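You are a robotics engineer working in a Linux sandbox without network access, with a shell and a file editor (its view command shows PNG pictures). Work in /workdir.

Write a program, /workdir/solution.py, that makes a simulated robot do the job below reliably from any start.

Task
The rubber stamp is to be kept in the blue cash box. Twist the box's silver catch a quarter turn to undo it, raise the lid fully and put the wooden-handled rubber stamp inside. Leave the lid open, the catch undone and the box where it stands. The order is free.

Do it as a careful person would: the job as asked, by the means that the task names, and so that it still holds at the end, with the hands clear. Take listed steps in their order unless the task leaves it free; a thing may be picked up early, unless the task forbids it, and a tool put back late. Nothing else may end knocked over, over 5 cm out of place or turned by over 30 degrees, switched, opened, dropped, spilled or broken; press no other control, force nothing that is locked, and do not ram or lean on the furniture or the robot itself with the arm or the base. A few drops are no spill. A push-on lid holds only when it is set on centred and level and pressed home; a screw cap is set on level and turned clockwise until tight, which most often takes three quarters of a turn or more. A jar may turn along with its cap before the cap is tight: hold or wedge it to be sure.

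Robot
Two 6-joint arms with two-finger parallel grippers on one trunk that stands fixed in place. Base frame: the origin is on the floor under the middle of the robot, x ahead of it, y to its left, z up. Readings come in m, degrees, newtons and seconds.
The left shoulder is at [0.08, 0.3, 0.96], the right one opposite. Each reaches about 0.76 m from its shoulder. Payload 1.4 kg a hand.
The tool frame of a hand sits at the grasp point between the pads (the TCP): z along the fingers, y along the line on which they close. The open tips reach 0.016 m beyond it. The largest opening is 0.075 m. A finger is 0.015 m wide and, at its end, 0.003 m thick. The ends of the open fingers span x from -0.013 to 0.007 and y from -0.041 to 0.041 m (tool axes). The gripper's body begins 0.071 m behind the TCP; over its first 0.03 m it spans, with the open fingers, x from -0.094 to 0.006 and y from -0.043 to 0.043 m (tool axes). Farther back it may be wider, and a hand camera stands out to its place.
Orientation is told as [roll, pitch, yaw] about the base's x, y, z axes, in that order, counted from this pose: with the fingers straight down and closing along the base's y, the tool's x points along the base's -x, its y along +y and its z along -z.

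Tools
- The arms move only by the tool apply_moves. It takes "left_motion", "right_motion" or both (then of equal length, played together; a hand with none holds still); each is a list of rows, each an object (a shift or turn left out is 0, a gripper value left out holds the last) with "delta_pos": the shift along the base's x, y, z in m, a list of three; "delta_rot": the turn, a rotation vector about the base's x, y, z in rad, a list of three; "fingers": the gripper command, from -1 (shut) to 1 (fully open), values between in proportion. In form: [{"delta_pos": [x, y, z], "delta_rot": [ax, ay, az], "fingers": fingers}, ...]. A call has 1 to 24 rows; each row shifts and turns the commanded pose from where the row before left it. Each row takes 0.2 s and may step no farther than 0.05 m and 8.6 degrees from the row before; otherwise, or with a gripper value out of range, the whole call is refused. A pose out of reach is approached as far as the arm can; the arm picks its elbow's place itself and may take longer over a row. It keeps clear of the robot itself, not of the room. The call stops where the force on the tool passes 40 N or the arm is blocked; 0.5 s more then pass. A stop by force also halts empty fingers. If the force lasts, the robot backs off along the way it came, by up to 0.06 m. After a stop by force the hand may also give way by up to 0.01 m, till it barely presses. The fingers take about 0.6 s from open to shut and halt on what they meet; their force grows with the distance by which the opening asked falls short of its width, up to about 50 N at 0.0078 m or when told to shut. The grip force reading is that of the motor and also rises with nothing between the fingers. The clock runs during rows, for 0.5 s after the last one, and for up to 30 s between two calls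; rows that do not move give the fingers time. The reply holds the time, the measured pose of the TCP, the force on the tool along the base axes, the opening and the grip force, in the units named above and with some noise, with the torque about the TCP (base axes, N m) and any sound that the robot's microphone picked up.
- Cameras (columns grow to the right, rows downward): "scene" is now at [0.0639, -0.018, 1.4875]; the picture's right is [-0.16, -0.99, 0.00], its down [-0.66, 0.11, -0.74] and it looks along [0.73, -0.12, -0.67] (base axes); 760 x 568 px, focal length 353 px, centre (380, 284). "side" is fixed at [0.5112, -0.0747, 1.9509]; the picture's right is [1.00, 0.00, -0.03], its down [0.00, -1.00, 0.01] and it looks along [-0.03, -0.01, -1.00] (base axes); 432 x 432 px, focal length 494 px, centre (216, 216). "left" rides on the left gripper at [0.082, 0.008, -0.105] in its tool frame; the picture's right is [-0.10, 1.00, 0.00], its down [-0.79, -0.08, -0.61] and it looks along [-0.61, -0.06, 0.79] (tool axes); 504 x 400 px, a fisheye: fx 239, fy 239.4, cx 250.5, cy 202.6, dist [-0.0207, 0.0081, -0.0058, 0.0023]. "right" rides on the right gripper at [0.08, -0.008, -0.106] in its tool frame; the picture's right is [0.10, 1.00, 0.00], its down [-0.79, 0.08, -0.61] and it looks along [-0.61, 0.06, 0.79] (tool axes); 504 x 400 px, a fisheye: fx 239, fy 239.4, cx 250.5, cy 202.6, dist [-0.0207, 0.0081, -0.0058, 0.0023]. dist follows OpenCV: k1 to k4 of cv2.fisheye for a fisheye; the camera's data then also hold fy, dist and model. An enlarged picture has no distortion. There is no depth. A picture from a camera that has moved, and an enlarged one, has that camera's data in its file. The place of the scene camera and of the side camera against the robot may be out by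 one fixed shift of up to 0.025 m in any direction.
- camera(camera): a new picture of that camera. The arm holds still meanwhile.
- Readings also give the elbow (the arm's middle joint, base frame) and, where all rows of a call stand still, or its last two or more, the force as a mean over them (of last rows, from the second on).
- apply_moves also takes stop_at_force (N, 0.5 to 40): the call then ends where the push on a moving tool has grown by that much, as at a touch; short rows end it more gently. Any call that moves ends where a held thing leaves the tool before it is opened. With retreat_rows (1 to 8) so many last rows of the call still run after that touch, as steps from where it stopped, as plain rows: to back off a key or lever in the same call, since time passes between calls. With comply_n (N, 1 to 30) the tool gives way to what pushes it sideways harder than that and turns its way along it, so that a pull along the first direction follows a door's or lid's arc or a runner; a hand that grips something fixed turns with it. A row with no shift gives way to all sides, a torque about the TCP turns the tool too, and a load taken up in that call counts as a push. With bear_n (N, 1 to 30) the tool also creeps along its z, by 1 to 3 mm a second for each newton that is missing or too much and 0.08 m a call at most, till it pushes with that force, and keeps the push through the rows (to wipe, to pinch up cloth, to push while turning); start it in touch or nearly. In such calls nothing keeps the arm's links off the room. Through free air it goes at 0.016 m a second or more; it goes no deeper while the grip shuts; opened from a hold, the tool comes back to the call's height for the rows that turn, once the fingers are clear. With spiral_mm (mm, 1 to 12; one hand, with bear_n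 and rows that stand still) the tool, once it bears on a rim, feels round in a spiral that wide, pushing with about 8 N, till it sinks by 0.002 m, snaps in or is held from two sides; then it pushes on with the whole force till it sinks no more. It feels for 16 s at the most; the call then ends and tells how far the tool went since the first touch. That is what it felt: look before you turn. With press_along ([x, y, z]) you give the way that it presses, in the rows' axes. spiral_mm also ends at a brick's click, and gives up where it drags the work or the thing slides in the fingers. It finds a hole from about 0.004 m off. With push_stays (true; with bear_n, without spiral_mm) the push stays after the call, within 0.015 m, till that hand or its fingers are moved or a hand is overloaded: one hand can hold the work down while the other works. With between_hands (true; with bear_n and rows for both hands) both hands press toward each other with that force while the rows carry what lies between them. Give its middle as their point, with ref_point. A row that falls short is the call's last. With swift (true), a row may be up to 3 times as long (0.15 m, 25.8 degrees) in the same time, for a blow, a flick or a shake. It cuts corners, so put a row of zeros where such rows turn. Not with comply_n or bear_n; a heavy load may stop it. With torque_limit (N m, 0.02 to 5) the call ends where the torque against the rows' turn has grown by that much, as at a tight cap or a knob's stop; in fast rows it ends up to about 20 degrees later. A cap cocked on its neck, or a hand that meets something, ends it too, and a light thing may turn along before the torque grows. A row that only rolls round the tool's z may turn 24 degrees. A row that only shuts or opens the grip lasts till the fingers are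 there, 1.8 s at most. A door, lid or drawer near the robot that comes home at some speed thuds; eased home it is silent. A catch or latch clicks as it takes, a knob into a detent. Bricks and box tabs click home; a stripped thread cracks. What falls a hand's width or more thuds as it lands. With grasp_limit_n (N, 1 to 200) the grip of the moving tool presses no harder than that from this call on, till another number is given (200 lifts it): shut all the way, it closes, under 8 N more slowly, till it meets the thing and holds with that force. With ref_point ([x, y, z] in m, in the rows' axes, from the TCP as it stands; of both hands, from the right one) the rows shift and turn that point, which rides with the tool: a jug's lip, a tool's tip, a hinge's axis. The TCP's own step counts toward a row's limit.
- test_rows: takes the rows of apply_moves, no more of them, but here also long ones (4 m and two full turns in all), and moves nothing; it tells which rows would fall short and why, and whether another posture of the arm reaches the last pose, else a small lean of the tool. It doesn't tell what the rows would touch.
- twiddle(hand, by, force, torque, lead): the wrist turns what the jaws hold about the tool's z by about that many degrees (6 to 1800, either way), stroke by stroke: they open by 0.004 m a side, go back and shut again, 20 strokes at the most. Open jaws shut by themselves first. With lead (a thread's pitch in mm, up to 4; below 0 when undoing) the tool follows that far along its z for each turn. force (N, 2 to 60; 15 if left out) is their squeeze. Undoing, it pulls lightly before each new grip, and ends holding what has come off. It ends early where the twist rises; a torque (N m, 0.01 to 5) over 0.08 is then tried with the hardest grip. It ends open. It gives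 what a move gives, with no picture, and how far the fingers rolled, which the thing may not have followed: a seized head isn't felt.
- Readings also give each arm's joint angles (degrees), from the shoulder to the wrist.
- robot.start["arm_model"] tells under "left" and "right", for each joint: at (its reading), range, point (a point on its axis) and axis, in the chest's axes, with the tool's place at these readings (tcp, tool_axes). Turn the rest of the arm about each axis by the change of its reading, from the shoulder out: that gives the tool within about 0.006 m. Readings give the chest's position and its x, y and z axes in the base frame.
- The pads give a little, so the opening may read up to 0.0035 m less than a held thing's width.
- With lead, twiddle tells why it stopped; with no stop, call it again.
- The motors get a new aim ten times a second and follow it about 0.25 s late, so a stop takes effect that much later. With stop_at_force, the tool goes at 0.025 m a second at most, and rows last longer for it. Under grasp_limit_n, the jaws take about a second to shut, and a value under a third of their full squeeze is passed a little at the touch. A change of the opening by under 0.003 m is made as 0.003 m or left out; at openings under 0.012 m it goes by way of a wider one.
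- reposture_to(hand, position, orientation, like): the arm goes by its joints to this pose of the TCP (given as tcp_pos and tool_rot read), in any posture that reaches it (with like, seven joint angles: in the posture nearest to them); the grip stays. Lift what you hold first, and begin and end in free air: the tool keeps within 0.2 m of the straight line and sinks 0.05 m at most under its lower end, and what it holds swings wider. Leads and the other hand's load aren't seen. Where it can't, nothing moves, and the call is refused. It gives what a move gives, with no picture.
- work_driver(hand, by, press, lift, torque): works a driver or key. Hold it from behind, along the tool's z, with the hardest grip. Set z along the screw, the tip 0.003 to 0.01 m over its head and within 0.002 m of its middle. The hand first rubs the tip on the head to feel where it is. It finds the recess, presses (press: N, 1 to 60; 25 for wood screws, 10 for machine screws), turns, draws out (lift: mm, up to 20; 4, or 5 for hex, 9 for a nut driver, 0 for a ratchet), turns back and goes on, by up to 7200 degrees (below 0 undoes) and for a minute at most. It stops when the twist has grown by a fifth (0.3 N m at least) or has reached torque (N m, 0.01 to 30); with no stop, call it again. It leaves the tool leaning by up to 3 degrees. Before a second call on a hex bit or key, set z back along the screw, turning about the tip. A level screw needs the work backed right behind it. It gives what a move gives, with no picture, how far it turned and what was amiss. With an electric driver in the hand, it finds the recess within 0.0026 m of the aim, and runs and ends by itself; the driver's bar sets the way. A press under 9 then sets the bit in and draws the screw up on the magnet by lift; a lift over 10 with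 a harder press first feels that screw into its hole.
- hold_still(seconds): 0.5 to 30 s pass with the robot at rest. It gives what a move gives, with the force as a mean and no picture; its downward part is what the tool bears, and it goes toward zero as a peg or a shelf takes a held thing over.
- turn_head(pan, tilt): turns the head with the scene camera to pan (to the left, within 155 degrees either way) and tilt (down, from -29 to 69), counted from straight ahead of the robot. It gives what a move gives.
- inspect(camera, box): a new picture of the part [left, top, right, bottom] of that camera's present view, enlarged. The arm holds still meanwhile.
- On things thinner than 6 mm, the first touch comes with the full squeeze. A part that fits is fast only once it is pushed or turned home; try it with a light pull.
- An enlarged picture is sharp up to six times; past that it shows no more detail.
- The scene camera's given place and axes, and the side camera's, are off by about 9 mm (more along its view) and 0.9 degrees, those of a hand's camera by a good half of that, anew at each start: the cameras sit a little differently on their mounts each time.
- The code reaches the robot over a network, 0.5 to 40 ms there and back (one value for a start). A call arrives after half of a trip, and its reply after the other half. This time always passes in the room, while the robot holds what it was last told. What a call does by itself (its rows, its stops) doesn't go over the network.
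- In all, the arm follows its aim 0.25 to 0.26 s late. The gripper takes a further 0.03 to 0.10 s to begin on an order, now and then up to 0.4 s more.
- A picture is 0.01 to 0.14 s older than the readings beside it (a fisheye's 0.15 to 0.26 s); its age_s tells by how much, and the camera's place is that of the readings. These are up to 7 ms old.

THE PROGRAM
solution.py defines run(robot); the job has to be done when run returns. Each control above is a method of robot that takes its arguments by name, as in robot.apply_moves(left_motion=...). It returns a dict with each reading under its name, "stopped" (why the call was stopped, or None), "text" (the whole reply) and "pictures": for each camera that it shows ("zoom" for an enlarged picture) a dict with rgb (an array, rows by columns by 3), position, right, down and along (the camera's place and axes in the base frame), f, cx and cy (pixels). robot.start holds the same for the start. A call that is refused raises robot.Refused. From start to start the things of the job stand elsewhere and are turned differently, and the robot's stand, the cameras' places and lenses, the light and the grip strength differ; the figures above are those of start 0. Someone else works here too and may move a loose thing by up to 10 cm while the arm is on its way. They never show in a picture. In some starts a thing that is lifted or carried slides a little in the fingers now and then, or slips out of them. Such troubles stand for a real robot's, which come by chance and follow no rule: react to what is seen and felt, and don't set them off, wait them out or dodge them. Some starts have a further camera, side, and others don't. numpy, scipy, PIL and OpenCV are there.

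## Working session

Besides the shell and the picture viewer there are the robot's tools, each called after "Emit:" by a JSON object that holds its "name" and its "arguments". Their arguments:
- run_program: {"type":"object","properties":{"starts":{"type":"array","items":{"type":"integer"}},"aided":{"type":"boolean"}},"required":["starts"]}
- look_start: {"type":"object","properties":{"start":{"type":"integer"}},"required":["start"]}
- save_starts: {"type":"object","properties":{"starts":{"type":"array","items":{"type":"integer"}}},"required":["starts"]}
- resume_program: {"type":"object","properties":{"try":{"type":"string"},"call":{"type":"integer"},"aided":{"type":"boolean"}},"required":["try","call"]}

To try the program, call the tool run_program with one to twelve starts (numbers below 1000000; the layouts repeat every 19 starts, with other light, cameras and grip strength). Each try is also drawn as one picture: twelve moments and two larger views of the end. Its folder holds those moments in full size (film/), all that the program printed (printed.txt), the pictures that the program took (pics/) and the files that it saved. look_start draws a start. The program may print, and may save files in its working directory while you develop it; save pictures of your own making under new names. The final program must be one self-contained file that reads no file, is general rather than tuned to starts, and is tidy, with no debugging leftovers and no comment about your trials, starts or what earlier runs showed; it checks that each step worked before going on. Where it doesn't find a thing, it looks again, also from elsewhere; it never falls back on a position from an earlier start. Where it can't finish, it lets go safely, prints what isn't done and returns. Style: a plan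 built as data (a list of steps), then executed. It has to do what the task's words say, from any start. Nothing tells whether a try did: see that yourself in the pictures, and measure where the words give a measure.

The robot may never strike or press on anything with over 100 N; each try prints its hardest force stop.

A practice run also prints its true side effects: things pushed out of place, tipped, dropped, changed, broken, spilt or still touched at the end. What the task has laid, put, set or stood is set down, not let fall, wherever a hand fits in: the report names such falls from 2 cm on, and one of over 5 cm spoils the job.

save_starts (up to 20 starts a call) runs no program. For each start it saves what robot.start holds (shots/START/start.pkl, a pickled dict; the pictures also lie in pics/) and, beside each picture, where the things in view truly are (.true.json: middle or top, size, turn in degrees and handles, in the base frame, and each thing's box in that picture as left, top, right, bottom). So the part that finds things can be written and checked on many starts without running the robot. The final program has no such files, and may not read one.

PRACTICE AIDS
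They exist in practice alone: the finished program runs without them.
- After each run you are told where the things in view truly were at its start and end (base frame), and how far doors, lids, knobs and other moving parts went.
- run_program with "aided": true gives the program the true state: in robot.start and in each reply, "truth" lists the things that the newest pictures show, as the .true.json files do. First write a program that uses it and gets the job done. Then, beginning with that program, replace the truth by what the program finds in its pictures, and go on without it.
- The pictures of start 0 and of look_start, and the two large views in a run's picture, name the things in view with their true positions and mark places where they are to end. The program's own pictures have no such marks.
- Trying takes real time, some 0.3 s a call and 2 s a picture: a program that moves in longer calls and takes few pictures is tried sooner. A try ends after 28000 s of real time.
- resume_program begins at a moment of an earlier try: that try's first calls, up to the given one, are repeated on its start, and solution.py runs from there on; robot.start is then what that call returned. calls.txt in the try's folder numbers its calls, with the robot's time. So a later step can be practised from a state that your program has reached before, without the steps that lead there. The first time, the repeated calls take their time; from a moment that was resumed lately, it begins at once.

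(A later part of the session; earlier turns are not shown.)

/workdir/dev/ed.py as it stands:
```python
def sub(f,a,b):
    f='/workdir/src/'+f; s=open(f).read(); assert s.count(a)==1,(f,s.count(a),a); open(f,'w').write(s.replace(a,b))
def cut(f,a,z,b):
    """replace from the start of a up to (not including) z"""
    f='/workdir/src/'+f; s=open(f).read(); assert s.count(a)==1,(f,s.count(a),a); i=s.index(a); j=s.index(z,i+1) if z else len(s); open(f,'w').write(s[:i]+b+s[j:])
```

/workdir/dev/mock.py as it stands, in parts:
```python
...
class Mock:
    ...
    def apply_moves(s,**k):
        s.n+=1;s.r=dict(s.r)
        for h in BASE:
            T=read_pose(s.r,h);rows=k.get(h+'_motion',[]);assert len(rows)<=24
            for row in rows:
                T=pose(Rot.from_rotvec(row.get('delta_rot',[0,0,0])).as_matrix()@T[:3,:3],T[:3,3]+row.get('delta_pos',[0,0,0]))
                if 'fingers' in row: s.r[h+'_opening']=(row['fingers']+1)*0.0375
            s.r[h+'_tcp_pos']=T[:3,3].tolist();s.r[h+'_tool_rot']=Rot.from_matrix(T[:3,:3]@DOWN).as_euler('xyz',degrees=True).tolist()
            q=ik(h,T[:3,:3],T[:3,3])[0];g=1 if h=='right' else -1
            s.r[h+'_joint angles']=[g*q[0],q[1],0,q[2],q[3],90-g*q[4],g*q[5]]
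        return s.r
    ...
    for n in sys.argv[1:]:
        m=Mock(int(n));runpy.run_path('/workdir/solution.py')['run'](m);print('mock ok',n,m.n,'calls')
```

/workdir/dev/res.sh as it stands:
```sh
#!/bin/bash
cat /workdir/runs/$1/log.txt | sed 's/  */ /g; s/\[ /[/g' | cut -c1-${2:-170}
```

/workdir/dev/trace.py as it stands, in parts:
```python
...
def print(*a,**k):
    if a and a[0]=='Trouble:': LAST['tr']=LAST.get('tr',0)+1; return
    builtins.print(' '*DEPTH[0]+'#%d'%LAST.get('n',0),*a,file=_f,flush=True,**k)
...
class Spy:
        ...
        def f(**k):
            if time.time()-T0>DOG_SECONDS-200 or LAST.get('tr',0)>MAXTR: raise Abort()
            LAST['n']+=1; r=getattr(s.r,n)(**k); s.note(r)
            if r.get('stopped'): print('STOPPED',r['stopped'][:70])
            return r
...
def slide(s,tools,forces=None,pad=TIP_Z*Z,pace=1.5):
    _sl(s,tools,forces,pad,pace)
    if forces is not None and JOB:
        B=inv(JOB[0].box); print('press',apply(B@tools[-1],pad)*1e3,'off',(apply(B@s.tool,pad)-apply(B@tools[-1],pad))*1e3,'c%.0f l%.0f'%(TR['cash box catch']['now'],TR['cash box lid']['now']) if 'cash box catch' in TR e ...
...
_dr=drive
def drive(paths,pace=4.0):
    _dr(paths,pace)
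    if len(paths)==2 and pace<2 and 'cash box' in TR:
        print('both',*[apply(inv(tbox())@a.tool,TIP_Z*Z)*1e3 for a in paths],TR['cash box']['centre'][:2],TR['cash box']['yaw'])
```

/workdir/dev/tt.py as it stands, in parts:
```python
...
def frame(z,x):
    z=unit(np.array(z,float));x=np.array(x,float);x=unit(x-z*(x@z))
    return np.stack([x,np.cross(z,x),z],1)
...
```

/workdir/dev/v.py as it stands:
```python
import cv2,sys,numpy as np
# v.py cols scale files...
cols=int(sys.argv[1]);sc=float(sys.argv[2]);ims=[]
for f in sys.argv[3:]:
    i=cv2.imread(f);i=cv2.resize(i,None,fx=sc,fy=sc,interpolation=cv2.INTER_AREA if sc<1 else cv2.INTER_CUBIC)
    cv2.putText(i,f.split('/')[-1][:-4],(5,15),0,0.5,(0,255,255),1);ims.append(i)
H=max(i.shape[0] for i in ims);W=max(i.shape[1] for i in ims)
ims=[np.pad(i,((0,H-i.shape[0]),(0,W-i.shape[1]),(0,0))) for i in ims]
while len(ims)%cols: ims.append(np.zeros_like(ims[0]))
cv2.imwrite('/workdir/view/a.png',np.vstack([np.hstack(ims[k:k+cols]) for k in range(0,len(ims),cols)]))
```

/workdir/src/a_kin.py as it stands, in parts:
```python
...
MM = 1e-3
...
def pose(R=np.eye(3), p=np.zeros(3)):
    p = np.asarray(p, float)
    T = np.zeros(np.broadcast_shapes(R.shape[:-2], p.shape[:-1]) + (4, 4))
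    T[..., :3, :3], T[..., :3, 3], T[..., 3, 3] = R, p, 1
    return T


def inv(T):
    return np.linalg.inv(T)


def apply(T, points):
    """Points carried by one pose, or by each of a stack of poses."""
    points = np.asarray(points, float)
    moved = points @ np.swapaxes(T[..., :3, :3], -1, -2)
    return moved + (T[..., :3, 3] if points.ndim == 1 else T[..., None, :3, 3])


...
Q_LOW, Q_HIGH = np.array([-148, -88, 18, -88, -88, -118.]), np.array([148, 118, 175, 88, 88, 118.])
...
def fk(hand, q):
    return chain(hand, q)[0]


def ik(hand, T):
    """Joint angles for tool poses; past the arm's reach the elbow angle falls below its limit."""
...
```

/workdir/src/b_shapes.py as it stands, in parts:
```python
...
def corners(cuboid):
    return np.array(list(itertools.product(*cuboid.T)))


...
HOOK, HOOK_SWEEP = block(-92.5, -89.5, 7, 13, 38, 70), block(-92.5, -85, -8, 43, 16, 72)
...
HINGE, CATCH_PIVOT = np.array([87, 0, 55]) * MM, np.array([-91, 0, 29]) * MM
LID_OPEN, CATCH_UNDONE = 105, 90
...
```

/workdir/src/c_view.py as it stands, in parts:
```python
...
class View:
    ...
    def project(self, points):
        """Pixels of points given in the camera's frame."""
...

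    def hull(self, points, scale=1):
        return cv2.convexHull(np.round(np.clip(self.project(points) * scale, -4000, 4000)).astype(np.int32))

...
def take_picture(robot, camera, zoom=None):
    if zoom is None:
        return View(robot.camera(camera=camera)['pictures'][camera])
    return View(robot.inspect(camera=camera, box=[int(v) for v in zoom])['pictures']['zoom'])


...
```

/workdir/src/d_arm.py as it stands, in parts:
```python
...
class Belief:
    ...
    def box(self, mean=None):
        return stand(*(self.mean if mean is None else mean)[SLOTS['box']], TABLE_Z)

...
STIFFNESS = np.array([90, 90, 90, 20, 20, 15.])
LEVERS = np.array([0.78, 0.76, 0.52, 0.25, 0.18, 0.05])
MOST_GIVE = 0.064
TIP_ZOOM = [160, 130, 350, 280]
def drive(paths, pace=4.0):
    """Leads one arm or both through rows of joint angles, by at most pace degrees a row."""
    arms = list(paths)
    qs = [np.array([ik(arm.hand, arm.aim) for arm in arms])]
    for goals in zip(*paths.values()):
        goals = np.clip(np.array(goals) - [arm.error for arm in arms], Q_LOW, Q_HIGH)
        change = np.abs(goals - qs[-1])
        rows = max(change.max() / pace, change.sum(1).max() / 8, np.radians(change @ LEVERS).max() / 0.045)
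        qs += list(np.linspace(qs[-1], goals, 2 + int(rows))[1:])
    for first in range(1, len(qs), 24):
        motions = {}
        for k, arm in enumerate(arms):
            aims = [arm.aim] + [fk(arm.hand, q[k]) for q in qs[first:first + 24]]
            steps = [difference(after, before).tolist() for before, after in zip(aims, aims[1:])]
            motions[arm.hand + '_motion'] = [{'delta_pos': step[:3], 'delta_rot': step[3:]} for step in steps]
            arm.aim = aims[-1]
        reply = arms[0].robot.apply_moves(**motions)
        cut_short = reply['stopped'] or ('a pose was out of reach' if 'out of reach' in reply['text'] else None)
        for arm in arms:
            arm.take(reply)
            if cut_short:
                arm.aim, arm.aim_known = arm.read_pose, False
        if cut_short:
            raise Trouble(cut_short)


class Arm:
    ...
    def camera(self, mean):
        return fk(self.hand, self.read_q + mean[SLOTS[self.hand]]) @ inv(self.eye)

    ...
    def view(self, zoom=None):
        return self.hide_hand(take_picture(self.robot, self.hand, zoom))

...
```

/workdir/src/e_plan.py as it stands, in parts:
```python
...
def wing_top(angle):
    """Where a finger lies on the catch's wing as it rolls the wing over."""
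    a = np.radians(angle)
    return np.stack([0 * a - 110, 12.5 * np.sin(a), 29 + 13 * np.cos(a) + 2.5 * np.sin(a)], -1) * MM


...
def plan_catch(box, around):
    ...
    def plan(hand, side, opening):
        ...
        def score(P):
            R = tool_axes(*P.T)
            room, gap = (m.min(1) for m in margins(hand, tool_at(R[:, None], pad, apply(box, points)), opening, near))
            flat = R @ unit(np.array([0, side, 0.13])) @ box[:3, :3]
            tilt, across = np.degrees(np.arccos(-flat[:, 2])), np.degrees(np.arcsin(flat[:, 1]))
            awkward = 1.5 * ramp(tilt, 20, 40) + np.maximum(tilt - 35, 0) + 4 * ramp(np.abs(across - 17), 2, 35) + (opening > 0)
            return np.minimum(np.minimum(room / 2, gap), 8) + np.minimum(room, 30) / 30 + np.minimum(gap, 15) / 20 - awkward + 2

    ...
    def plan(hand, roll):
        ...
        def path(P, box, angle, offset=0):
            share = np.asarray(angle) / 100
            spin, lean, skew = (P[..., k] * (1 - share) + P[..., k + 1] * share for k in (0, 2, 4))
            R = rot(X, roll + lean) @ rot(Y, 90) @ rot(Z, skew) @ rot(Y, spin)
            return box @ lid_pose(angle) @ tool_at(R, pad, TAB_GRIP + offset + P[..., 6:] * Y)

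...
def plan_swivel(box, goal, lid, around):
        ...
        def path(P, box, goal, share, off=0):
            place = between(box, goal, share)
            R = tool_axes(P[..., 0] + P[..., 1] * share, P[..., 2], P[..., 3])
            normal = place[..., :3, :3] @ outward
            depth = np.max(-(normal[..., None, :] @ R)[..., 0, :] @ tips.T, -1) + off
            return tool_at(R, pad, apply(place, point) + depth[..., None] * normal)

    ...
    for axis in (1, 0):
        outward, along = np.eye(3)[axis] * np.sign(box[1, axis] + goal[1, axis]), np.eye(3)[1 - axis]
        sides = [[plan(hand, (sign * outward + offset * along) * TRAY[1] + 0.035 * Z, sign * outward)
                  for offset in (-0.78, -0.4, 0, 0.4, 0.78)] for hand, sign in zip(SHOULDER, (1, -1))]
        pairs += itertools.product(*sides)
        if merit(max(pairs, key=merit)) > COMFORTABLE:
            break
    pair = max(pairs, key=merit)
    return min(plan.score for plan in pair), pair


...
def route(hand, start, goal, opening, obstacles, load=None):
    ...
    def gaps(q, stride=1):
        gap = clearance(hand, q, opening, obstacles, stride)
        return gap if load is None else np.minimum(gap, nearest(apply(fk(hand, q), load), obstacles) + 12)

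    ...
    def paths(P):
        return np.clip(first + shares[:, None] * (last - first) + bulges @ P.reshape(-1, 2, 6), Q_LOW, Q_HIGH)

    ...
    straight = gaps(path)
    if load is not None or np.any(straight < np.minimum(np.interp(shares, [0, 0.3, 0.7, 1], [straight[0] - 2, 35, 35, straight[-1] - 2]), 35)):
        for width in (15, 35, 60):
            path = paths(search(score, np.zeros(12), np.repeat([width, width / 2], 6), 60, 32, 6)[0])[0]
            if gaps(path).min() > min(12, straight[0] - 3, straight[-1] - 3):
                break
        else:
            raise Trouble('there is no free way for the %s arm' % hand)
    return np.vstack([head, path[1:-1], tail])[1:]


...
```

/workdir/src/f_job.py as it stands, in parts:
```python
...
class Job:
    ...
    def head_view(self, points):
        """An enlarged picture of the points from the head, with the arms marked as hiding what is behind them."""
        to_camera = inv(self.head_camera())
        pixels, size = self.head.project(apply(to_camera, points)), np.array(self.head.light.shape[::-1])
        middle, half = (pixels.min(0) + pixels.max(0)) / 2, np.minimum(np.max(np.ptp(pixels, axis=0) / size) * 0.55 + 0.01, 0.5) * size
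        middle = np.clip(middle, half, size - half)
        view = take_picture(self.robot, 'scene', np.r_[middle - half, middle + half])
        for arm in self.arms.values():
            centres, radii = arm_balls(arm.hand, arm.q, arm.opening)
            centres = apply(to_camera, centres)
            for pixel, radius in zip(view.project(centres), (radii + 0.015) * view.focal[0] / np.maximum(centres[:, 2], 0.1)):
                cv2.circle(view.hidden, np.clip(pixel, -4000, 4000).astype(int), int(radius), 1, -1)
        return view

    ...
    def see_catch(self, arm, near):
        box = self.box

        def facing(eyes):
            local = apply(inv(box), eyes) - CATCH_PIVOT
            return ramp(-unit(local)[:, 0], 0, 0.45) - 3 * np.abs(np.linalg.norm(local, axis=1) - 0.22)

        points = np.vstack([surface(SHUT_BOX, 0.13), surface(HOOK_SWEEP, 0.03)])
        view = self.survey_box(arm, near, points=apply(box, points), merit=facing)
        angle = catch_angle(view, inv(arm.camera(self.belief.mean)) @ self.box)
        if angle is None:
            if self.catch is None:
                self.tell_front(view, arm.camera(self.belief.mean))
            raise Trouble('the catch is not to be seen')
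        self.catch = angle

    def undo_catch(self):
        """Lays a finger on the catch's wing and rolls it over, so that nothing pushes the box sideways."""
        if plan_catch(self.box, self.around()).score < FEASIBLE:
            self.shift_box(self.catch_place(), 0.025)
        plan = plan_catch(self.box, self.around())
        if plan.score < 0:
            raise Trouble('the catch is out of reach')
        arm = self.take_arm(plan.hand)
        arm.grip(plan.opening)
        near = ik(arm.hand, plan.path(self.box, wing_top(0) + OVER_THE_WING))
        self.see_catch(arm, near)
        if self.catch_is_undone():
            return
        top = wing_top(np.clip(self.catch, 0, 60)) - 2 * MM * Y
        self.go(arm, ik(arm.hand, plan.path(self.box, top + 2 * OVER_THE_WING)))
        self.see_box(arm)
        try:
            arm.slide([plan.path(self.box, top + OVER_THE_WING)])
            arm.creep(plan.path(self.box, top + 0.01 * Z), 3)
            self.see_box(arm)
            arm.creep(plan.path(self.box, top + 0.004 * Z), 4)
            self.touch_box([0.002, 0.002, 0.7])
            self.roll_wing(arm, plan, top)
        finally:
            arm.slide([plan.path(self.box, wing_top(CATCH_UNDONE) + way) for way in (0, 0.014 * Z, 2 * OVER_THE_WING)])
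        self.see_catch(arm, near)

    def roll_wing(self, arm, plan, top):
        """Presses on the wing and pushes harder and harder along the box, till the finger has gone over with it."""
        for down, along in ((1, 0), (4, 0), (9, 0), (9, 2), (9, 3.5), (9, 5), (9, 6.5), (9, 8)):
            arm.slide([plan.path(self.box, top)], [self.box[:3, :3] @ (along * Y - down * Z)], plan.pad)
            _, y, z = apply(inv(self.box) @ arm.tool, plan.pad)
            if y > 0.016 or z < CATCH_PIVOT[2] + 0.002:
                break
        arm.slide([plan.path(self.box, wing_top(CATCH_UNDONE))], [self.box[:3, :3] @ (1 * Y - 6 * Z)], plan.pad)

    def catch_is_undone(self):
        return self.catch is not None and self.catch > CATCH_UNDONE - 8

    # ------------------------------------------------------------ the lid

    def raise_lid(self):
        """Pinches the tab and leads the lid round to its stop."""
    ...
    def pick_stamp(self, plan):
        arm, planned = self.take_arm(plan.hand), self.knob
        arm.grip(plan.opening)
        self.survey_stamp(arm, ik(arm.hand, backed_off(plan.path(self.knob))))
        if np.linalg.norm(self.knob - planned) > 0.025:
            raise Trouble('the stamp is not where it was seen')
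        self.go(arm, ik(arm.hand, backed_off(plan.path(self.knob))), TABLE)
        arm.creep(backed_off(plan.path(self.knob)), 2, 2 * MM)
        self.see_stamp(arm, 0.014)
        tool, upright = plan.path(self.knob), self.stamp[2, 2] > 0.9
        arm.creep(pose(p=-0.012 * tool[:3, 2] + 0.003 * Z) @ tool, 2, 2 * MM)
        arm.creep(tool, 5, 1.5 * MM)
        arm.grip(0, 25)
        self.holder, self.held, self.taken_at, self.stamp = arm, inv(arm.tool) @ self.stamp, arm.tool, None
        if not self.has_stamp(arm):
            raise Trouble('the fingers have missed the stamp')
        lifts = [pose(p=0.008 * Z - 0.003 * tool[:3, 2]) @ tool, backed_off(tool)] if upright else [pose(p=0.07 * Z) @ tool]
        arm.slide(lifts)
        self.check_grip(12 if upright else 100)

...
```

```bash
cd /workdir; ./dev/res.sh 018_start20 120 | grep -v "see_box . True"; ./dev/res.sh 018_start33 120 | grep -v "see_box . True"
```

```text
 #14 tell_front 0.4 yaw -116 
 #14 spot_box True [709.5 140.0] -116.4 lid 0 
 #17 tell_front 1.7 yaw -116 
 #21 tell_front 15.1 yaw -116 
#21 measure_box [697.4 128.3] -116.4 27s
#23 find_stamp [705.6 -208.1 963.0] up 1.0 
 #23 nearest_place -0 
#23 clear_the_way T[c0 l-0 box [0.691, 0.129] -117 st [0.699, -0.207, 0.939] t0] 
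 #29 see_catch -2.5 T[c0 l-0 box [0.691, 0.129] -117 st [0.699, -0.207, 0.939] t0] 17s
 #42 press [-110.0 -2.0 42.0] off [0.4 0.9 0.4] c1 l-0 [0.691, 0.129]
 #43 press [-110.0 -2.0 42.0] off [-1.7 0.1 -0.6] c1 l-0 [0.691, 0.129]
 #44 press [-110.0 -2.0 42.0] off [0.0 0.9 -1.4] c2 l-0 [0.691, 0.129]
 #45 press [-110.0 -2.0 42.0] off [-0.0 1.6 -1.1] c4 l-0 [0.691, 0.129]
 #46 press [-110.0 -2.0 42.0] off [0.0 1.7 -1.6] c4 l-0 [0.691, 0.129]
 #47 press [-110.0 -2.0 42.0] off [0.4 1.7 -1.4] c4 l-0 [0.691, 0.129]
 #48 press [-110.0 -2.0 42.0] off [0.3 2.0 -1.4] c4 l-0 [0.691, 0.129]
 #49 press [-110.0 -2.0 42.0] off [0.4 2.6 -1.4] c6 l-0 [0.691, 0.129]
 #50 press [-110.0 12.5 31.5] off [0.5 2.9 -2.2] c90 l-0 [0.691, 0.129]
 #54 see_catch 80.0 T[c90 l-0 box [0.691, 0.129] -117 st [0.699, -0.207, 0.939] t0] 13s
#54 undo_catch T[c90 l-0 box [0.691, 0.129] -117 st [0.699, -0.207, 0.939] t0] 72s
 #57 see_catch ! the catch is not to be seen
 #62 spot_box True [697.2 128.0] -116.4 lid 0 
 #68 see_catch ! the catch is not to be seen
 #73 spot_box True [697.4 127.4] -116.3 lid 0 
 #79 see_catch 82.5 T[c90 l-0 box [0.691, 0.129] -117 st [0.699, -0.207, 0.939] t0] 18s
#79 undo_catch T[c90 l-0 box [0.691, 0.129] -117 st [0.699, -0.207, 0.939] t0] 22s
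 #93 grip 7.1
 #94 press [-75.0 -77.0 134.8] off [2.6 -0.9 2.0] c90 l26 [0.691, 0.129]
 #95 press [-18.6 -77.0 201.5] off [5.3 -1.1 -2.4] c90 l53 [0.692, 0.125]
 #96 press [50.1 -77.0 231.8] off [4.1 -0.4 -4.5] c90 l77 [0.693, 0.124]
 #97 press [125.2 -77.0 231.5] off [2.2 0.4 -5.3] c90 l101 [0.692, 0.124]
 #97 follow_lid T[c90 l101 box [0.692, 0.124] -115 st [0.699, -0.207, 0.939] t0] 22s
 #102 spot_box True [696.3 121.3] -114.8 lid 105 
#102 raise_lid T[c90 l105 box [0.692, 0.124] -115 st [0.699, -0.207, 0.939] t0] 64s
 #107 see_stamp 0.61 [696.3 -218.1 963.0] err [-0.6 0.9 -1.3 2.3 -1.2 1.3] 
 #110 see_stamp 0.64 [697.1 -218.9 963.2] err [-0.6 0.9 -1.3 2.3 -1.2 1.3] 
 #114 grip 29.9
 #116 check_grip 0.72 knob [-0.9 0.9 16.7] up 1.00 op 29.9 
 #116 pick_stamp right score 14.0 lean [40.0 0.0] op 29.9 T[c90 l105 box [0.692, 0.124] -115 st [0.663, -0.213, 0.975] t
 #119 check_grip 0.74 knob [-1.6 1.2 16.0] up 1.00 op 29.9 
 #127 see_stamp 0.78 [611.5 -68.8 963.0] err [-0.6 1.0 -1.3 2.3 -1.2 1.3] 
 #127 relay_stamp T[c90 l105 box [0.692, 0.124] -115 st [0.61, -0.063, 0.939] t0] 46s
#127 put_stamp_inside T[c90 l105 box [0.692, 0.124] -115 st [0.61, -0.063, 0.939] t0] 46s
 #137 see_stamp 0.84 [615.3 -58.2 963.3] err [0.6 -1.2 2.1 -1.0 -1.4 -1.5] 
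 #141 creep off [-0.7 -0.3 -5.2] q3 44
 #142 see_stamp 0.83 [614.1 -57.8 963.3] err [0.6 -1.2 2.1 -1.0 -1.4 -1.5] 
 #144 creep off [0.3 -1.1 3.0] q3 39
 #147 grip 30.1
 #149 check_grip 0.78 knob [-3.5 -0.0 8.0] up 1.00 op 30.1 
 #149 pick_stamp left score 8.6 lean [35.0 0.1] op 30.1 T[c90 l105 box [0.692, 0.124] -115 st [0.579, -0.052, 0.975] t1]
 #154 check_grip 0.70 knob [-5.9 -1.3 15.8] up 1.00 op 30.1 
 #157 creep off [-0.9 1.0 -2.9] q3 55
 #162 see_stamp 0.91 [693.2 132.1 964.3] err [0.5 -1.1 1.0 -0.3 -0.7 -1.7] 
#162 put_stamp_inside T[c90 l105 box [0.692, 0.124] -115 st [0.68, 0.133, 0.943] t0] 87s
 #165 spot_box True [698.5 120.5] -115.0 lid 105 
#165 Done: the catch is undone, the lid is up and the stamp is in the box.
#165 END T[c90 l105 box [0.692, 0.124] -115 st [0.68, 0.133, 0.943] t0] 464s cpu 27s
 #14 tell_front 13.0 yaw 166 
 #14 spot_box True [581.2 99.7] 165.5 lid 0 
 #16 tell_front 31.6 yaw 166 
 #19 tell_front 38.4 yaw 165 
#20 measure_box [568.2 88.4] 164.8 15s
#22 find_stamp [665.7 -280.6 963.0] up 1.0 
 #22 nearest_place 60 16s
 #22 Traceback (most recent call last):
 File "solution.py", line 1814, in run
 try: _run(Spy(robot))
 ~~~~^^^^^^^^^^^^
 File "solution.py", line 1734, in run
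 if not step.done(job) and not attempt(job, step.act):
 ~~~~~~~^^^^^^^^^^^^^^^
 File "solution.py", line 1722, in attempt
 act(job)
 ~~~^^^^^
 File "solution.py", line 1777, in g
 try: r=f(s,*a,**k)
 ~^^^^^^^^^^
 File "solution.py", line 1647, in clear_the_way
 freely, later = work(ROOM), self.best_pick(self.home, LID_OPEN)
 ~~~~^^^^^^
 File "solution.py", line 1645, in work
 return [plan_catch(place, around), plan_lid(place, around)] + (plan_swivel(self.home, place, 0, around)[1] if turned el
 ~~~~~~~~~~~~~~~~~~~~~~~~~~~~~~~~~~~~~~~~~~~~~~~~~~~~~^~~~~~~~~~~~~~~~~~~~~~~~~~~~~~~~~~~~~~~~~~~~~~~~~~~~~~~~~~~~~~~~~
TypeError: can only concatenate list (not "tuple") to list
```

```bash
cat > /workdir/dev/pc.py <<'E'
import os,sys,subprocess
# pc.py run cols scale call...   -> montage of the pictures taken at these calls
run='/workdir/runs/'+sys.argv[1]
calls=[l.split() for l in open(run+'/calls.txt')]
pics=sorted((f for f in os.listdir(run+'/pics') if f.endswith('png') and not f.startswith('000')),key=lambda f:int(f.split('_')[0]))
pc=dict(zip([int(c[0]) for c in calls if c[-1] in('camera','inspect')],pics))
fs=[run+'/pics/'+pc[max(k for k in pc if k<=int(n))] for n in sys.argv[4:]]
print([f.split('/')[-1] for f in fs]); subprocess.run(['python3','/workdir/dev/v.py',sys.argv[2],sys.argv[3]]+fs)
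E
python3 /workdir/dev/pc.py 018_start20 3 1 54 57 79 110 116 154
```

```text
['069_left.png', '073_left.png', '102_left.png', '139_right.png', '145_right.png', '187_left.png']
```

View /workdir/view/a.png

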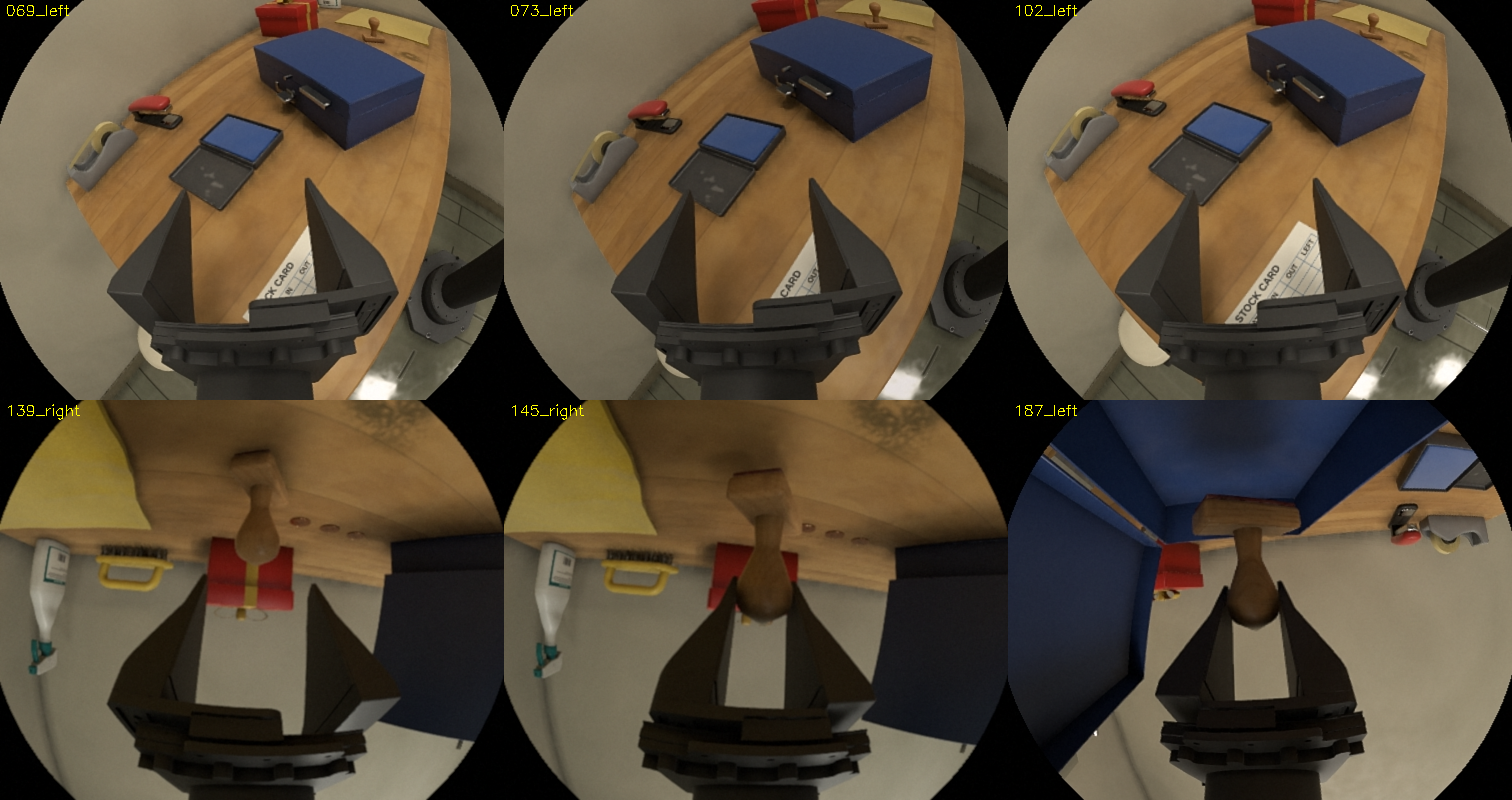

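```bash
cd /workdir/dev; python3 - <<'E'
from ed import *
sub('e_plan.py','return min(plan.score for plan in pair), pair','return min(plan.score for plan in pair), list(pair)')
sub('e_plan.py','- awkward + 2','- awkward + 3')
sub('d_arm.py','LEVERS = np.array([0.78, 0.76, 0.52, 0.25, 0.18, 0.05])\n','')
cut('d_arm.py','def drive(','    for first in range','''def rows_needed(hand, path, pace):
    """How many rows of apply_moves each small step of a path of joint angles takes, at pace degrees a row."""
    tools = fk(hand, path)
    shift = np.linalg.norm(np.diff(tools[:, :3, 3], axis=0), axis=1)
    turn = np.linalg.norm(np.diff(tools[:, :3, :3], axis=0), axis=(1, 2)) / np.sqrt(2)
    return np.max([np.abs(np.diff(path, axis=0)).max(1) / pace, shift / 0.046, np.degrees(turn) / 8], 0)


def drive(paths, pace=6.5):
    """Leads one arm or both through rows of joint angles, by at most pace degrees a row."""
    arms = list(paths)
    qs = [np.array([ik(arm.hand, arm.aim) for arm in arms])]
    for goals in zip(*paths.values()):
        goals = np.clip(np.array(goals) - [arm.error for arm in arms], Q_LOW, Q_HIGH)
        rows = max(8 * rows_needed(arm.hand, np.linspace(qs[-1][k], goals[k], 9), pace).max() for k, arm in enumerate(arms))
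        qs += list(np.linspace(qs[-1], goals, 2 + int(rows))[1:])
''')
sub('e_plan.py','''    return np.vstack([head, path[1:-1], tail])[1:]
''','''    path = np.vstack([head, path[1:-1], tail])
    pace = np.clip(gaps(path, 3)[1:] / 8, 2, 6 if load is None else 3)
    pace[-2:] = np.minimum(pace[-2:], (4, 2))
    clock = np.r_[0, np.cumsum(1.15 * rows_needed(hand, path, pace) + 1e-6)]
    return np.stack([np.interp(np.linspace(0, clock[-1], 2 + int(clock[-1]))[1:], clock, angles) for angles in path.T], 1)
''')
cut('f_job.py','    def roll_wing','    def catch_is_undone','''    def roll_wing(self, arm, plan, top):
        """Presses on the wing and drags it over. True if the finger ends where the level wing would bear it."""
        def press(point, along, down):
            arm.slide([plan.path(self.box, point)], [self.box[:3, :3] @ (along * Y - down * Z)], plan.pad)
            return apply(inv(self.box) @ arm.tool, plan.pad)

        press(top, 0, 2)
        press(top, 0, 8)
        for ahead, along in ((3, 2), (7, 3.5), (11, 5), (15, 6)):
            _, y, z = press(top + ahead * MM * Y, along, 8)
            if y > 0.016 or z < CATCH_PIVOT[2] + 0.002:
                break
        return -0.007 < press(wing_top(CATCH_UNDONE), 1, 6)[2] - wing_top(CATCH_UNDONE)[2] < 0.001

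''')
sub('f_job.py','            self.roll_wing(arm, plan, top)','            felt_level = self.roll_wing(arm, plan, top)')
sub('f_job.py','''        self.see_catch(arm, near)

    def roll_wing''','''        self.see_catch(arm, near)
        if felt_level and self.catch > 70:
            self.catch = CATCH_UNDONE

    def roll_wing''')
sub('f_job.py','''        angle = catch_angle(view, inv(arm.camera(self.belief.mean)) @ self.box)
''','''        M = inv(arm.camera(self.belief.mean)) @ self.box
        close = arm.view(view.frame(apply(M, corners(HOOK_SWEEP)), 0.9))
        angle = catch_angle(close, inv(close.pose) @ view.pose @ M)
''')
sub('c_view.py','''    def hull(self''','''    def frame(self, points, grow=0.55):
        """The part of the picture to enlarge for points in the camera's frame."""
        pixels, size = self.project(points), np.array(self.light.shape[::-1])
        half = np.clip(np.max(np.ptp(pixels, axis=0) / size) * grow + 0.01, 0.08, 0.5) * size
        middle = np.clip((pixels.min(0) + pixels.max(0)) / 2, half, size - half)
        return np.r_[middle - half, middle + half]

    def hull(self''')
cut('f_job.py','        pixels, size = self.head.project','        for arm in self.arms.values():\n            centres','''        view = take_picture(self.robot, 'scene', self.head.frame(apply(to_camera, points)))
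''')
sub('f_job.py','tool, upright = plan.path(self.knob), self.stamp[2, 2] > 0.9','tool, upright = plan.path(self.knob), self.stamp[2, 2] > 0.9\n        tool = tool @ pose(p=(plan.score > 10) * 0.004 * Z)')
E
cat >> trace.py <<'E'
_ca=catch_angle; CA=[]
def catch_angle(v,M):
    CA.append((v.rgb.astype(np.uint8),v.focal,v.centre,v.hidden>0,M,TR.get('cash box catch',{}).get('now'))); pickle.dump(CA,open('ca.pkl','wb')); return _ca(v,M)
E
sed -i 's/def drive(paths,pace=4.0)/def drive(paths,pace=6.5)/' trace.py
sed -i "s/            for row in rows:/            for row in rows:\n                assert np.linalg.norm(row.get('delta_pos',[0]))<0.05 and np.linalg.norm(row.get('delta_rot',[0]))<0.15; s.rows=getattr(s,'rows',0)+1/; s/m.n,'calls')/m.n,'calls',m.rows,'rows')/" mock.py
./build.sh 1400 trace.py;  OMP_NUM_THREADS=1 timeout 200 python3 mock.py 14; cut -c1-150 /tmp/log.txt | tail -5
```

```text
mock ok 14 34 calls 128 rows
 #34 nearest_place 60 20s
  #37 see_box l False 0.05 tip [  30.3 -223.0  148.8] moved [0.0 0.0 0.0]
 #37 swivel ! the box is not where it was seen
 #37 ABORT
 #37 END T[c0 l-0 box [0.559, 0.087] 165 st [0.66, -0.282, 0.939] t0] 100s cpu 101s
```

Emit:
{"name": "run_program", "arguments": {"starts": [33,26], "aided": true}}

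```text
start 33: the program ran to its end; ended at 286 s after 161 calls; force stops 0; side effects: none; picture: runs/019_start33/film.png
truly, at the start (base frame, m): cash box catch middle [0.652, 0.06, 0.937], turned to 0.0 degrees (shut 0.0, open 90.0); cash box lid middle [0.564, 0.089, 0.976], turned to -0.0 degrees (shut 0.0, open 105.0); rubber stamp middle [0.66, -0.282, 0.939], turned 96.0 degrees; cash box middle [0.559, 0.087, 0.927], turned 165.0 degrees; stock card middle [0.57, 0.34, 0.9], turned -90.0 degrees; top side drawer unit drawer middle [0.712, 0.15, 0.773], slid to 0.0 (shut 0.0, open 0.475); ink pad middle [0.76, 0.25, 0.908], turned 0.0 degrees; coin middle [0.78, -0.24, 0.901], turned 60.0 degrees; coin middle [0.78, -0.2, 0.901], turned 30.0 degrees; coin middle [0.78, -0.16, 0.901], turned 0.0 degrees; microfibre cloth middle [0.701, -0.579, 0.903], its own corners [[0.531, -0.745, 0.903], [0.855, -0.747, 0.904], [0.863, -0.424, 0.903], [0.54, -0.422, 0.905]], 100% lying open; side cupboard door middle [0.515, -0.452, 0.485], turned to 0.0 degrees (shut 0.0, open 108.0); second side drawer unit drawer middle [0.712, 0.15, 0.619], slid to 0.0 (shut 0.0, open 0.475)
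truly, at the end (base frame, m): cash box catch middle [0.644, 0.048, 0.927], turned to 90.0 degrees (shut 0.0, open 90.0); cash box lid middle [0.43, 0.124, 1.038], turned to 105.0 degrees (shut 0.0, open 105.0); rubber stamp middle [0.531, 0.063, 0.943], turned 146.0 degrees; cash box middle [0.554, 0.083, 0.927], turned 163.0 degrees; stock card middle [0.57, 0.34, 0.9], turned -90.0 degrees
truly, parts that move: cash box catch turns from 0 (shut) to 90 (open) degrees: 0 at the start, 0 to 90 on the way, 90 at the end; cash box lid turns from 0 (shut) to 105 (open) degrees: -0 at the start, -0 to 105 on the way, 105 at the end; top side drawer unit drawer slides from 0 (shut) to 475 (open) mm: 0 at the start, 0 to 0 on the way, 0 at the end; side cupboard door turns from 0 (shut) to 108 (open) degrees: 0 at the start, 0 to 0 on the way, 0 at the end; second side drawer unit drawer slides from 0 (shut) to 475 (open) mm: 0 at the start, 0 to 0 on the way, 0 at the end; stapler arm turns from 0 (shut) to 9 (open) degrees: -0 at the start, -0 to -0 on the way, -0 at the end

start 26: the program ran to its end; ended at 143 s after 106 calls; force stops 0; side effects: none; picture: runs/019_start26/film.png
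truly, at the start (base frame, m): cash box catch middle [0.521, -0.063, 0.937], turned to 0.0 degrees (shut 0.0, open 90.0); cash box lid middle [0.609, -0.034, 0.976], turned to -0.0 degrees (shut 0.0, open 105.0); rubber stamp middle [0.676, -0.27, 0.939], turned 120.0 degrees; cash box middle [0.612, -0.03, 0.927], turned 21.0 degrees; stock card middle [0.57, 0.34, 0.9], turned -90.0 degrees; top side drawer unit drawer middle [0.712, 0.15, 0.773], slid to 0.0 (shut 0.0, open 0.475); ink pad middle [0.76, 0.25, 0.908], turned 0.0 degrees; coin middle [0.78, -0.24, 0.901], turned 60.0 degrees; coin middle [0.78, -0.2, 0.901], turned 30.0 degrees; coin middle [0.78, -0.16, 0.901], turned 0.0 degrees; microfibre cloth middle [0.701, -0.579, 0.903], its own corners [[0.531, -0.745, 0.903], [0.855, -0.747, 0.904], [0.863, -0.424, 0.903], [0.54, -0.422, 0.905]], 100% lying open; side cupboard door middle [0.515, -0.452, 0.485], turned to 0.0 degrees (shut 0.0, open 108.0); second side drawer unit drawer middle [0.712, 0.15, 0.619], slid to 0.0 (shut 0.0, open 0.475)
truly, at the end (base frame, m): cash box catch middle [0.521, -0.057, 0.927], turned to 90.0 degrees (shut 0.0, open 90.0); cash box lid middle [0.736, 0.015, 1.038], turned to 105.0 degrees (shut 0.0, open 105.0); rubber stamp middle [0.609, -0.028, 0.943], turned 142.0 degrees; cash box middle [0.614, -0.029, 0.927], turned 21.0 degrees; stock card middle [0.57, 0.34, 0.9], turned -90.0 degrees
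truly, parts that move: cash box catch turns from 0 (shut) to 90 (open) degrees: 0 at the start, 0 to 90 on the way, 90 at the end; cash box lid turns from 0 (shut) to 105 (open) degrees: -0 at the start, -0 to 105 on the way, 105 at the end; top side drawer unit drawer slides from 0 (shut) to 475 (open) mm: 0 at the start, 0 to 0 on the way, 0 at the end; side cupboard door turns from 0 (shut) to 108 (open) degrees: 0 at the start, 0 to 0 on the way, 0 at the end; second side drawer unit drawer slides from 0 (shut) to 475 (open) mm: 0 at the start, 0 to 0 on the way, 0 at the end; stapler arm turns from 0 (shut) to 9 (open) degrees: -0 at the start, -0 to -0 on the way, -0 at the end
```

```bash
cd /workdir; ./dev/res.sh 019_start33 120 | grep -v "see_box . True"; ./dev/res.sh 019_start26 120 | grep -v "see_box . True"
```

```text
 #14 tell_front 12.8 yaw 166 
 #14 spot_box True [580.9 99.4] 165.5 lid 0 
 #16 tell_front 31.2 yaw 166 
 #19 tell_front 35.1 yaw 165 
#20 measure_box [569.9 88.2] 165.0 
#22 find_stamp [669.0 -280.5 963.0] up 1.0 
 #22 nearest_place 60 15s
#22 clear_the_way T[c0 l-0 box [0.559, 0.087] 165 st [0.66, -0.282, 0.939] t0] 27s
 #22 nearest_place 60 17s
 #38 both [50.6 -133.8 33.1] [-10.4 128.7 35.8] [0.559, 0.087] 165.0
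 #41 both [75.3 -115.5 34.9] [-16.2 133.7 37.0] [0.563, 0.09] -138.0
 #42 both [72.6 -117.5 33.2] [-12.0 140.8 34.2] [0.563, 0.09] -138.0
 #43 both [70.8 -144.4 36.6] [-11.6 169.5 38.0] [0.563, 0.09] -138.0
 #46 spot_box True [576.0 88.4] -138.2 lid 0 
 #46 swivel T[c0 l-0 box [0.563, 0.09] -138 st [0.66, -0.282, 0.939] t0] 82s
 #50 see_catch 7.5 T[c0 l-0 box [0.563, 0.09] -138 st [0.66, -0.282, 0.939] t0] 
 #60 press [-110.0 -0.4 42.2] off [-0.5 -0.0 -1.8] c1 l-0 [0.563, 0.09]
 #61 press [-110.0 -0.4 42.2] off [-0.3 0.9 -3.2] c5 l-0 [0.563, 0.09]
 #62 press [-110.0 2.6 42.2] off [-0.4 0.1 -3.8] c13 l-0 [0.563, 0.09]
 #63 press [-110.0 6.6 42.2] off [0.7 7.2 -9.0] c67 l-0 [0.563, 0.09]
 #64 press [-110.0 10.6 42.2] off [-0.0 6.0 -14.1] c90 l-0 [0.563, 0.09]
 #65 press [-110.0 12.5 31.5] off [-2.5 1.8 -2.6] c90 l-0 [0.563, 0.09]
 #70 see_catch 70.0 T[c90 l-0 box [0.563, 0.09] -138 st [0.66, -0.282, 0.939] t0] 
#70 undo_catch T[c90 l-0 box [0.563, 0.09] -138 st [0.66, -0.282, 0.939] t0] 149s
 #74 see_catch 97.5 T[c90 l-0 box [0.563, 0.09] -138 st [0.66, -0.282, 0.939] t0] 
#74 undo_catch T[c90 l-0 box [0.563, 0.09] -138 st [0.66, -0.282, 0.939] t0] 10s
 #87 grip 7.4
 #88 press [-75.0 -73.6 134.8] off [2.6 0.3 2.9] c90 l25 [0.563, 0.09]
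 #89 press [-18.6 -73.6 201.5] off [5.0 -0.3 0.8] c90 l53 [0.562, 0.09]
 #90 press [50.1 -73.6 231.8] off [5.8 0.5 -0.4] c90 l77 [0.561, 0.09]
 #91 press [125.2 -73.6 231.5] off [4.0 0.1 -0.7] c90 l101 [0.558, 0.093]
 #91 follow_lid T[c90 l101 box [0.558, 0.093] -135 st [0.66, -0.282, 0.939] t0] 19s
 #95 spot_box True [569.4 89.0] -135.7 lid 105 
#95 raise_lid T[c90 l105 box [0.558, 0.093] -136 st [0.66, -0.282, 0.939] t0] 50s
 #103 see_box r False 0.62 tip [244.2 183.9 47.2] moved [0.0 0.0 0.0]
#103 swivel ! the box is not where it was seen
 #106 spot_box True [569.6 89.1] -135.8 lid 105 
 #116 see_box r False 0.50 tip [64.9 161.8 40.2] moved [0.0 0.0 0.0]
 #121 both [-42.1 -123.4 30.4] [60.6 140.5 31.9] [0.558, 0.093] -136.0
 #125 both [-49.4 -128.9 35.9] [44.8 125.6 32.5] [0.554, 0.083] 163.0
 #126 both [-45.6 -135.9 30.2] [43.3 127.4 32.1] [0.554, 0.083] 163.0
 #127 both [-45.4 -166.4 33.8] [43.8 154.2 35.1] [0.554, 0.083] 163.0
 #130 spot_box True [563.9 80.3] 162.0 lid 105 
#130 swivel T[c90 l105 box [0.554, 0.083] 163 st [0.66, -0.282, 0.939] t0] 58s
 #136 see_stamp 0.67 [679.4 -292.3 962.8] err [-1.1 1.6 -3.3 2.1 -0.2 -1.5] 
 #139 see_stamp 0.72 [675.9 -295.5 963.5] err [-1.1 1.9 -3.4 2.2 -0.2 -1.5] 
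 #145 grip 29.0
 #147 check_grip 0.69 knob [-8.6 1.9 6.0] up 1.00 op 29.0 
 #147 pick_stamp right score 14.0 lean [40.0 0.0] op 29.0 T[c90 l105 box [0.554, 0.083] 163 st [0.631, -0.282, 0.981] t0
 #152 check_grip 0.87 knob [-9.4 1.3 6.8] up 0.99 op 29.0 
 #159 see_stamp 0.64 [552.0 66.3 965.6] err [-1.3 2.3 -4.0 3.1 -0.6 -2.1] 
#159 put_stamp_inside T[c90 l105 box [0.554, 0.083] 163 st [0.531, 0.063, 0.943] t0] 47s
 #161 spot_box True [564.0 79.5] 162.1 lid 105 
#161 Done: the catch is undone, the lid is up and the stamp is in the box.
#161 END T[c90 l105 box [0.554, 0.083] 163 st [0.531, 0.063, 0.943] t0] 397s cpu 72s
 #14 tell_front 13.7 yaw 21 
 #14 spot_box True [620.2 -44.0] 20.6 lid 0 
 #16 tell_front 27.5 yaw 21 
 #19 tell_front 41.5 yaw 21 
#19 measure_box [619.4 -33.6] 20.9 
#21 find_stamp [679.8 -273.0 963.0] up 1.0 
 #21 nearest_place 0 
#21 clear_the_way T[c0 l-0 box [0.612, -0.03] 21 st [0.676, -0.27, 0.939] t0] 
 #25 see_catch 0.0 T[c0 l-0 box [0.612, -0.03] 21 st [0.676, -0.27, 0.939] t0] 
 #37 press [-110.0 -2.0 42.0] off [-0.3 0.8 -0.4] c-0 l-0 [0.612, -0.03]
 #38 press [-110.0 -2.0 42.0] off [-0.2 0.8 -1.9] c-0 l-0 [0.612, -0.03]
 #39 press [-110.0 1.0 42.0] off [0.7 0.3 -1.3] c8 l-0 [0.612, -0.03]
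 #40 press [-110.0 5.0 42.0] off [0.8 2.9 -2.7] c34 l-0 [0.612, -0.03]
 #41 press [-110.0 9.0 42.0] off [1.6 6.2 -9.4] c85 l-0 [0.612, -0.03]
 #42 press [-110.0 13.0 42.0] off [2.6 4.7 -9.6] c90 l-0 [0.612, -0.03]
 #43 press [-110.0 12.5 31.5] off [0.6 1.4 -0.2] c90 l-0 [0.612, -0.03]
 #47 see_catch 95.0 T[c90 l-0 box [0.612, -0.03] 21 st [0.676, -0.27, 0.939] t0] 
#47 undo_catch T[c90 l-0 box [0.612, -0.03] 21 st [0.676, -0.27, 0.939] t0] 48s
 #64 creep off [-1.8 -0.8 -3.6] q3 115
 #65 grip 55.1
 #66 press [-75.0 -68.0 134.8] off [-5.0 0.6 -13.6] c90 l20 [0.613, -0.03]
 #67 press [-18.6 -68.0 201.5] off [-1.5 1.3 0.7] c90 l52 [0.614, -0.029]
 #68 press [50.1 -68.0 231.8] off [-0.7 1.1 0.7] c90 l77 [0.614, -0.029]
 #70 press [125.2 -68.0 231.5] off [-0.5 1.2 1.3] c90 l101 [0.614, -0.029]
 #70 follow_lid T[c90 l101 box [0.614, -0.029] 21 st [0.676, -0.27, 0.939] t0] 24s
 #74 spot_box True [625.3 -35.6] 21.2 lid 105 
#74 raise_lid T[c90 l105 box [0.614, -0.029] 21 st [0.676, -0.27, 0.939] t0] 65s
 #80 see_stamp 0.68 [686.4 -286.0 963.0] err [-2.0 0.6 -1.0 -0.2 1.7 1.2] 
 #84 see_stamp 0.67 [681.8 -284.9 962.0] err [-2.0 0.4 -0.9 -0.2 1.7 1.3] 
 #89 grip 30.0
 #91 check_grip 0.85 knob [-6.1 -0.1 3.2] up 1.00 op 30.0 
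 #91 pick_stamp right score 14.0 lean [40.0 0.0] op 30.0 T[c90 l105 box [0.614, -0.029] 21 st [0.644, -0.274, 0.974] t1]
 #95 creep off [1.4 1.5 -2.2] q3 34
 #96 check_grip 0.98 knob [-9.6 0.6 7.1] up 1.00 op 30.0 
 #99 creep off [-2.4 -1.2 -5.0] q3 58
 #104 see_stamp 0.94 [627.2 -29.3 965.9] err [-1.7 0.3 -1.0 0.1 1.5 1.2] 
#104 put_stamp_inside T[c90 l105 box [0.614, -0.029] 21 st [0.609, -0.028, 0.943] t0] 60s
 #106 spot_box True [625.8 -34.8] 21.3 lid 105 
#106 Done: the catch is undone, the lid is up and the stamp is in the box.
#106 END T[c90 l105 box [0.614, -0.029] 21 st [0.609, -0.028, 0.943] t0] 213s cpu 22s
```

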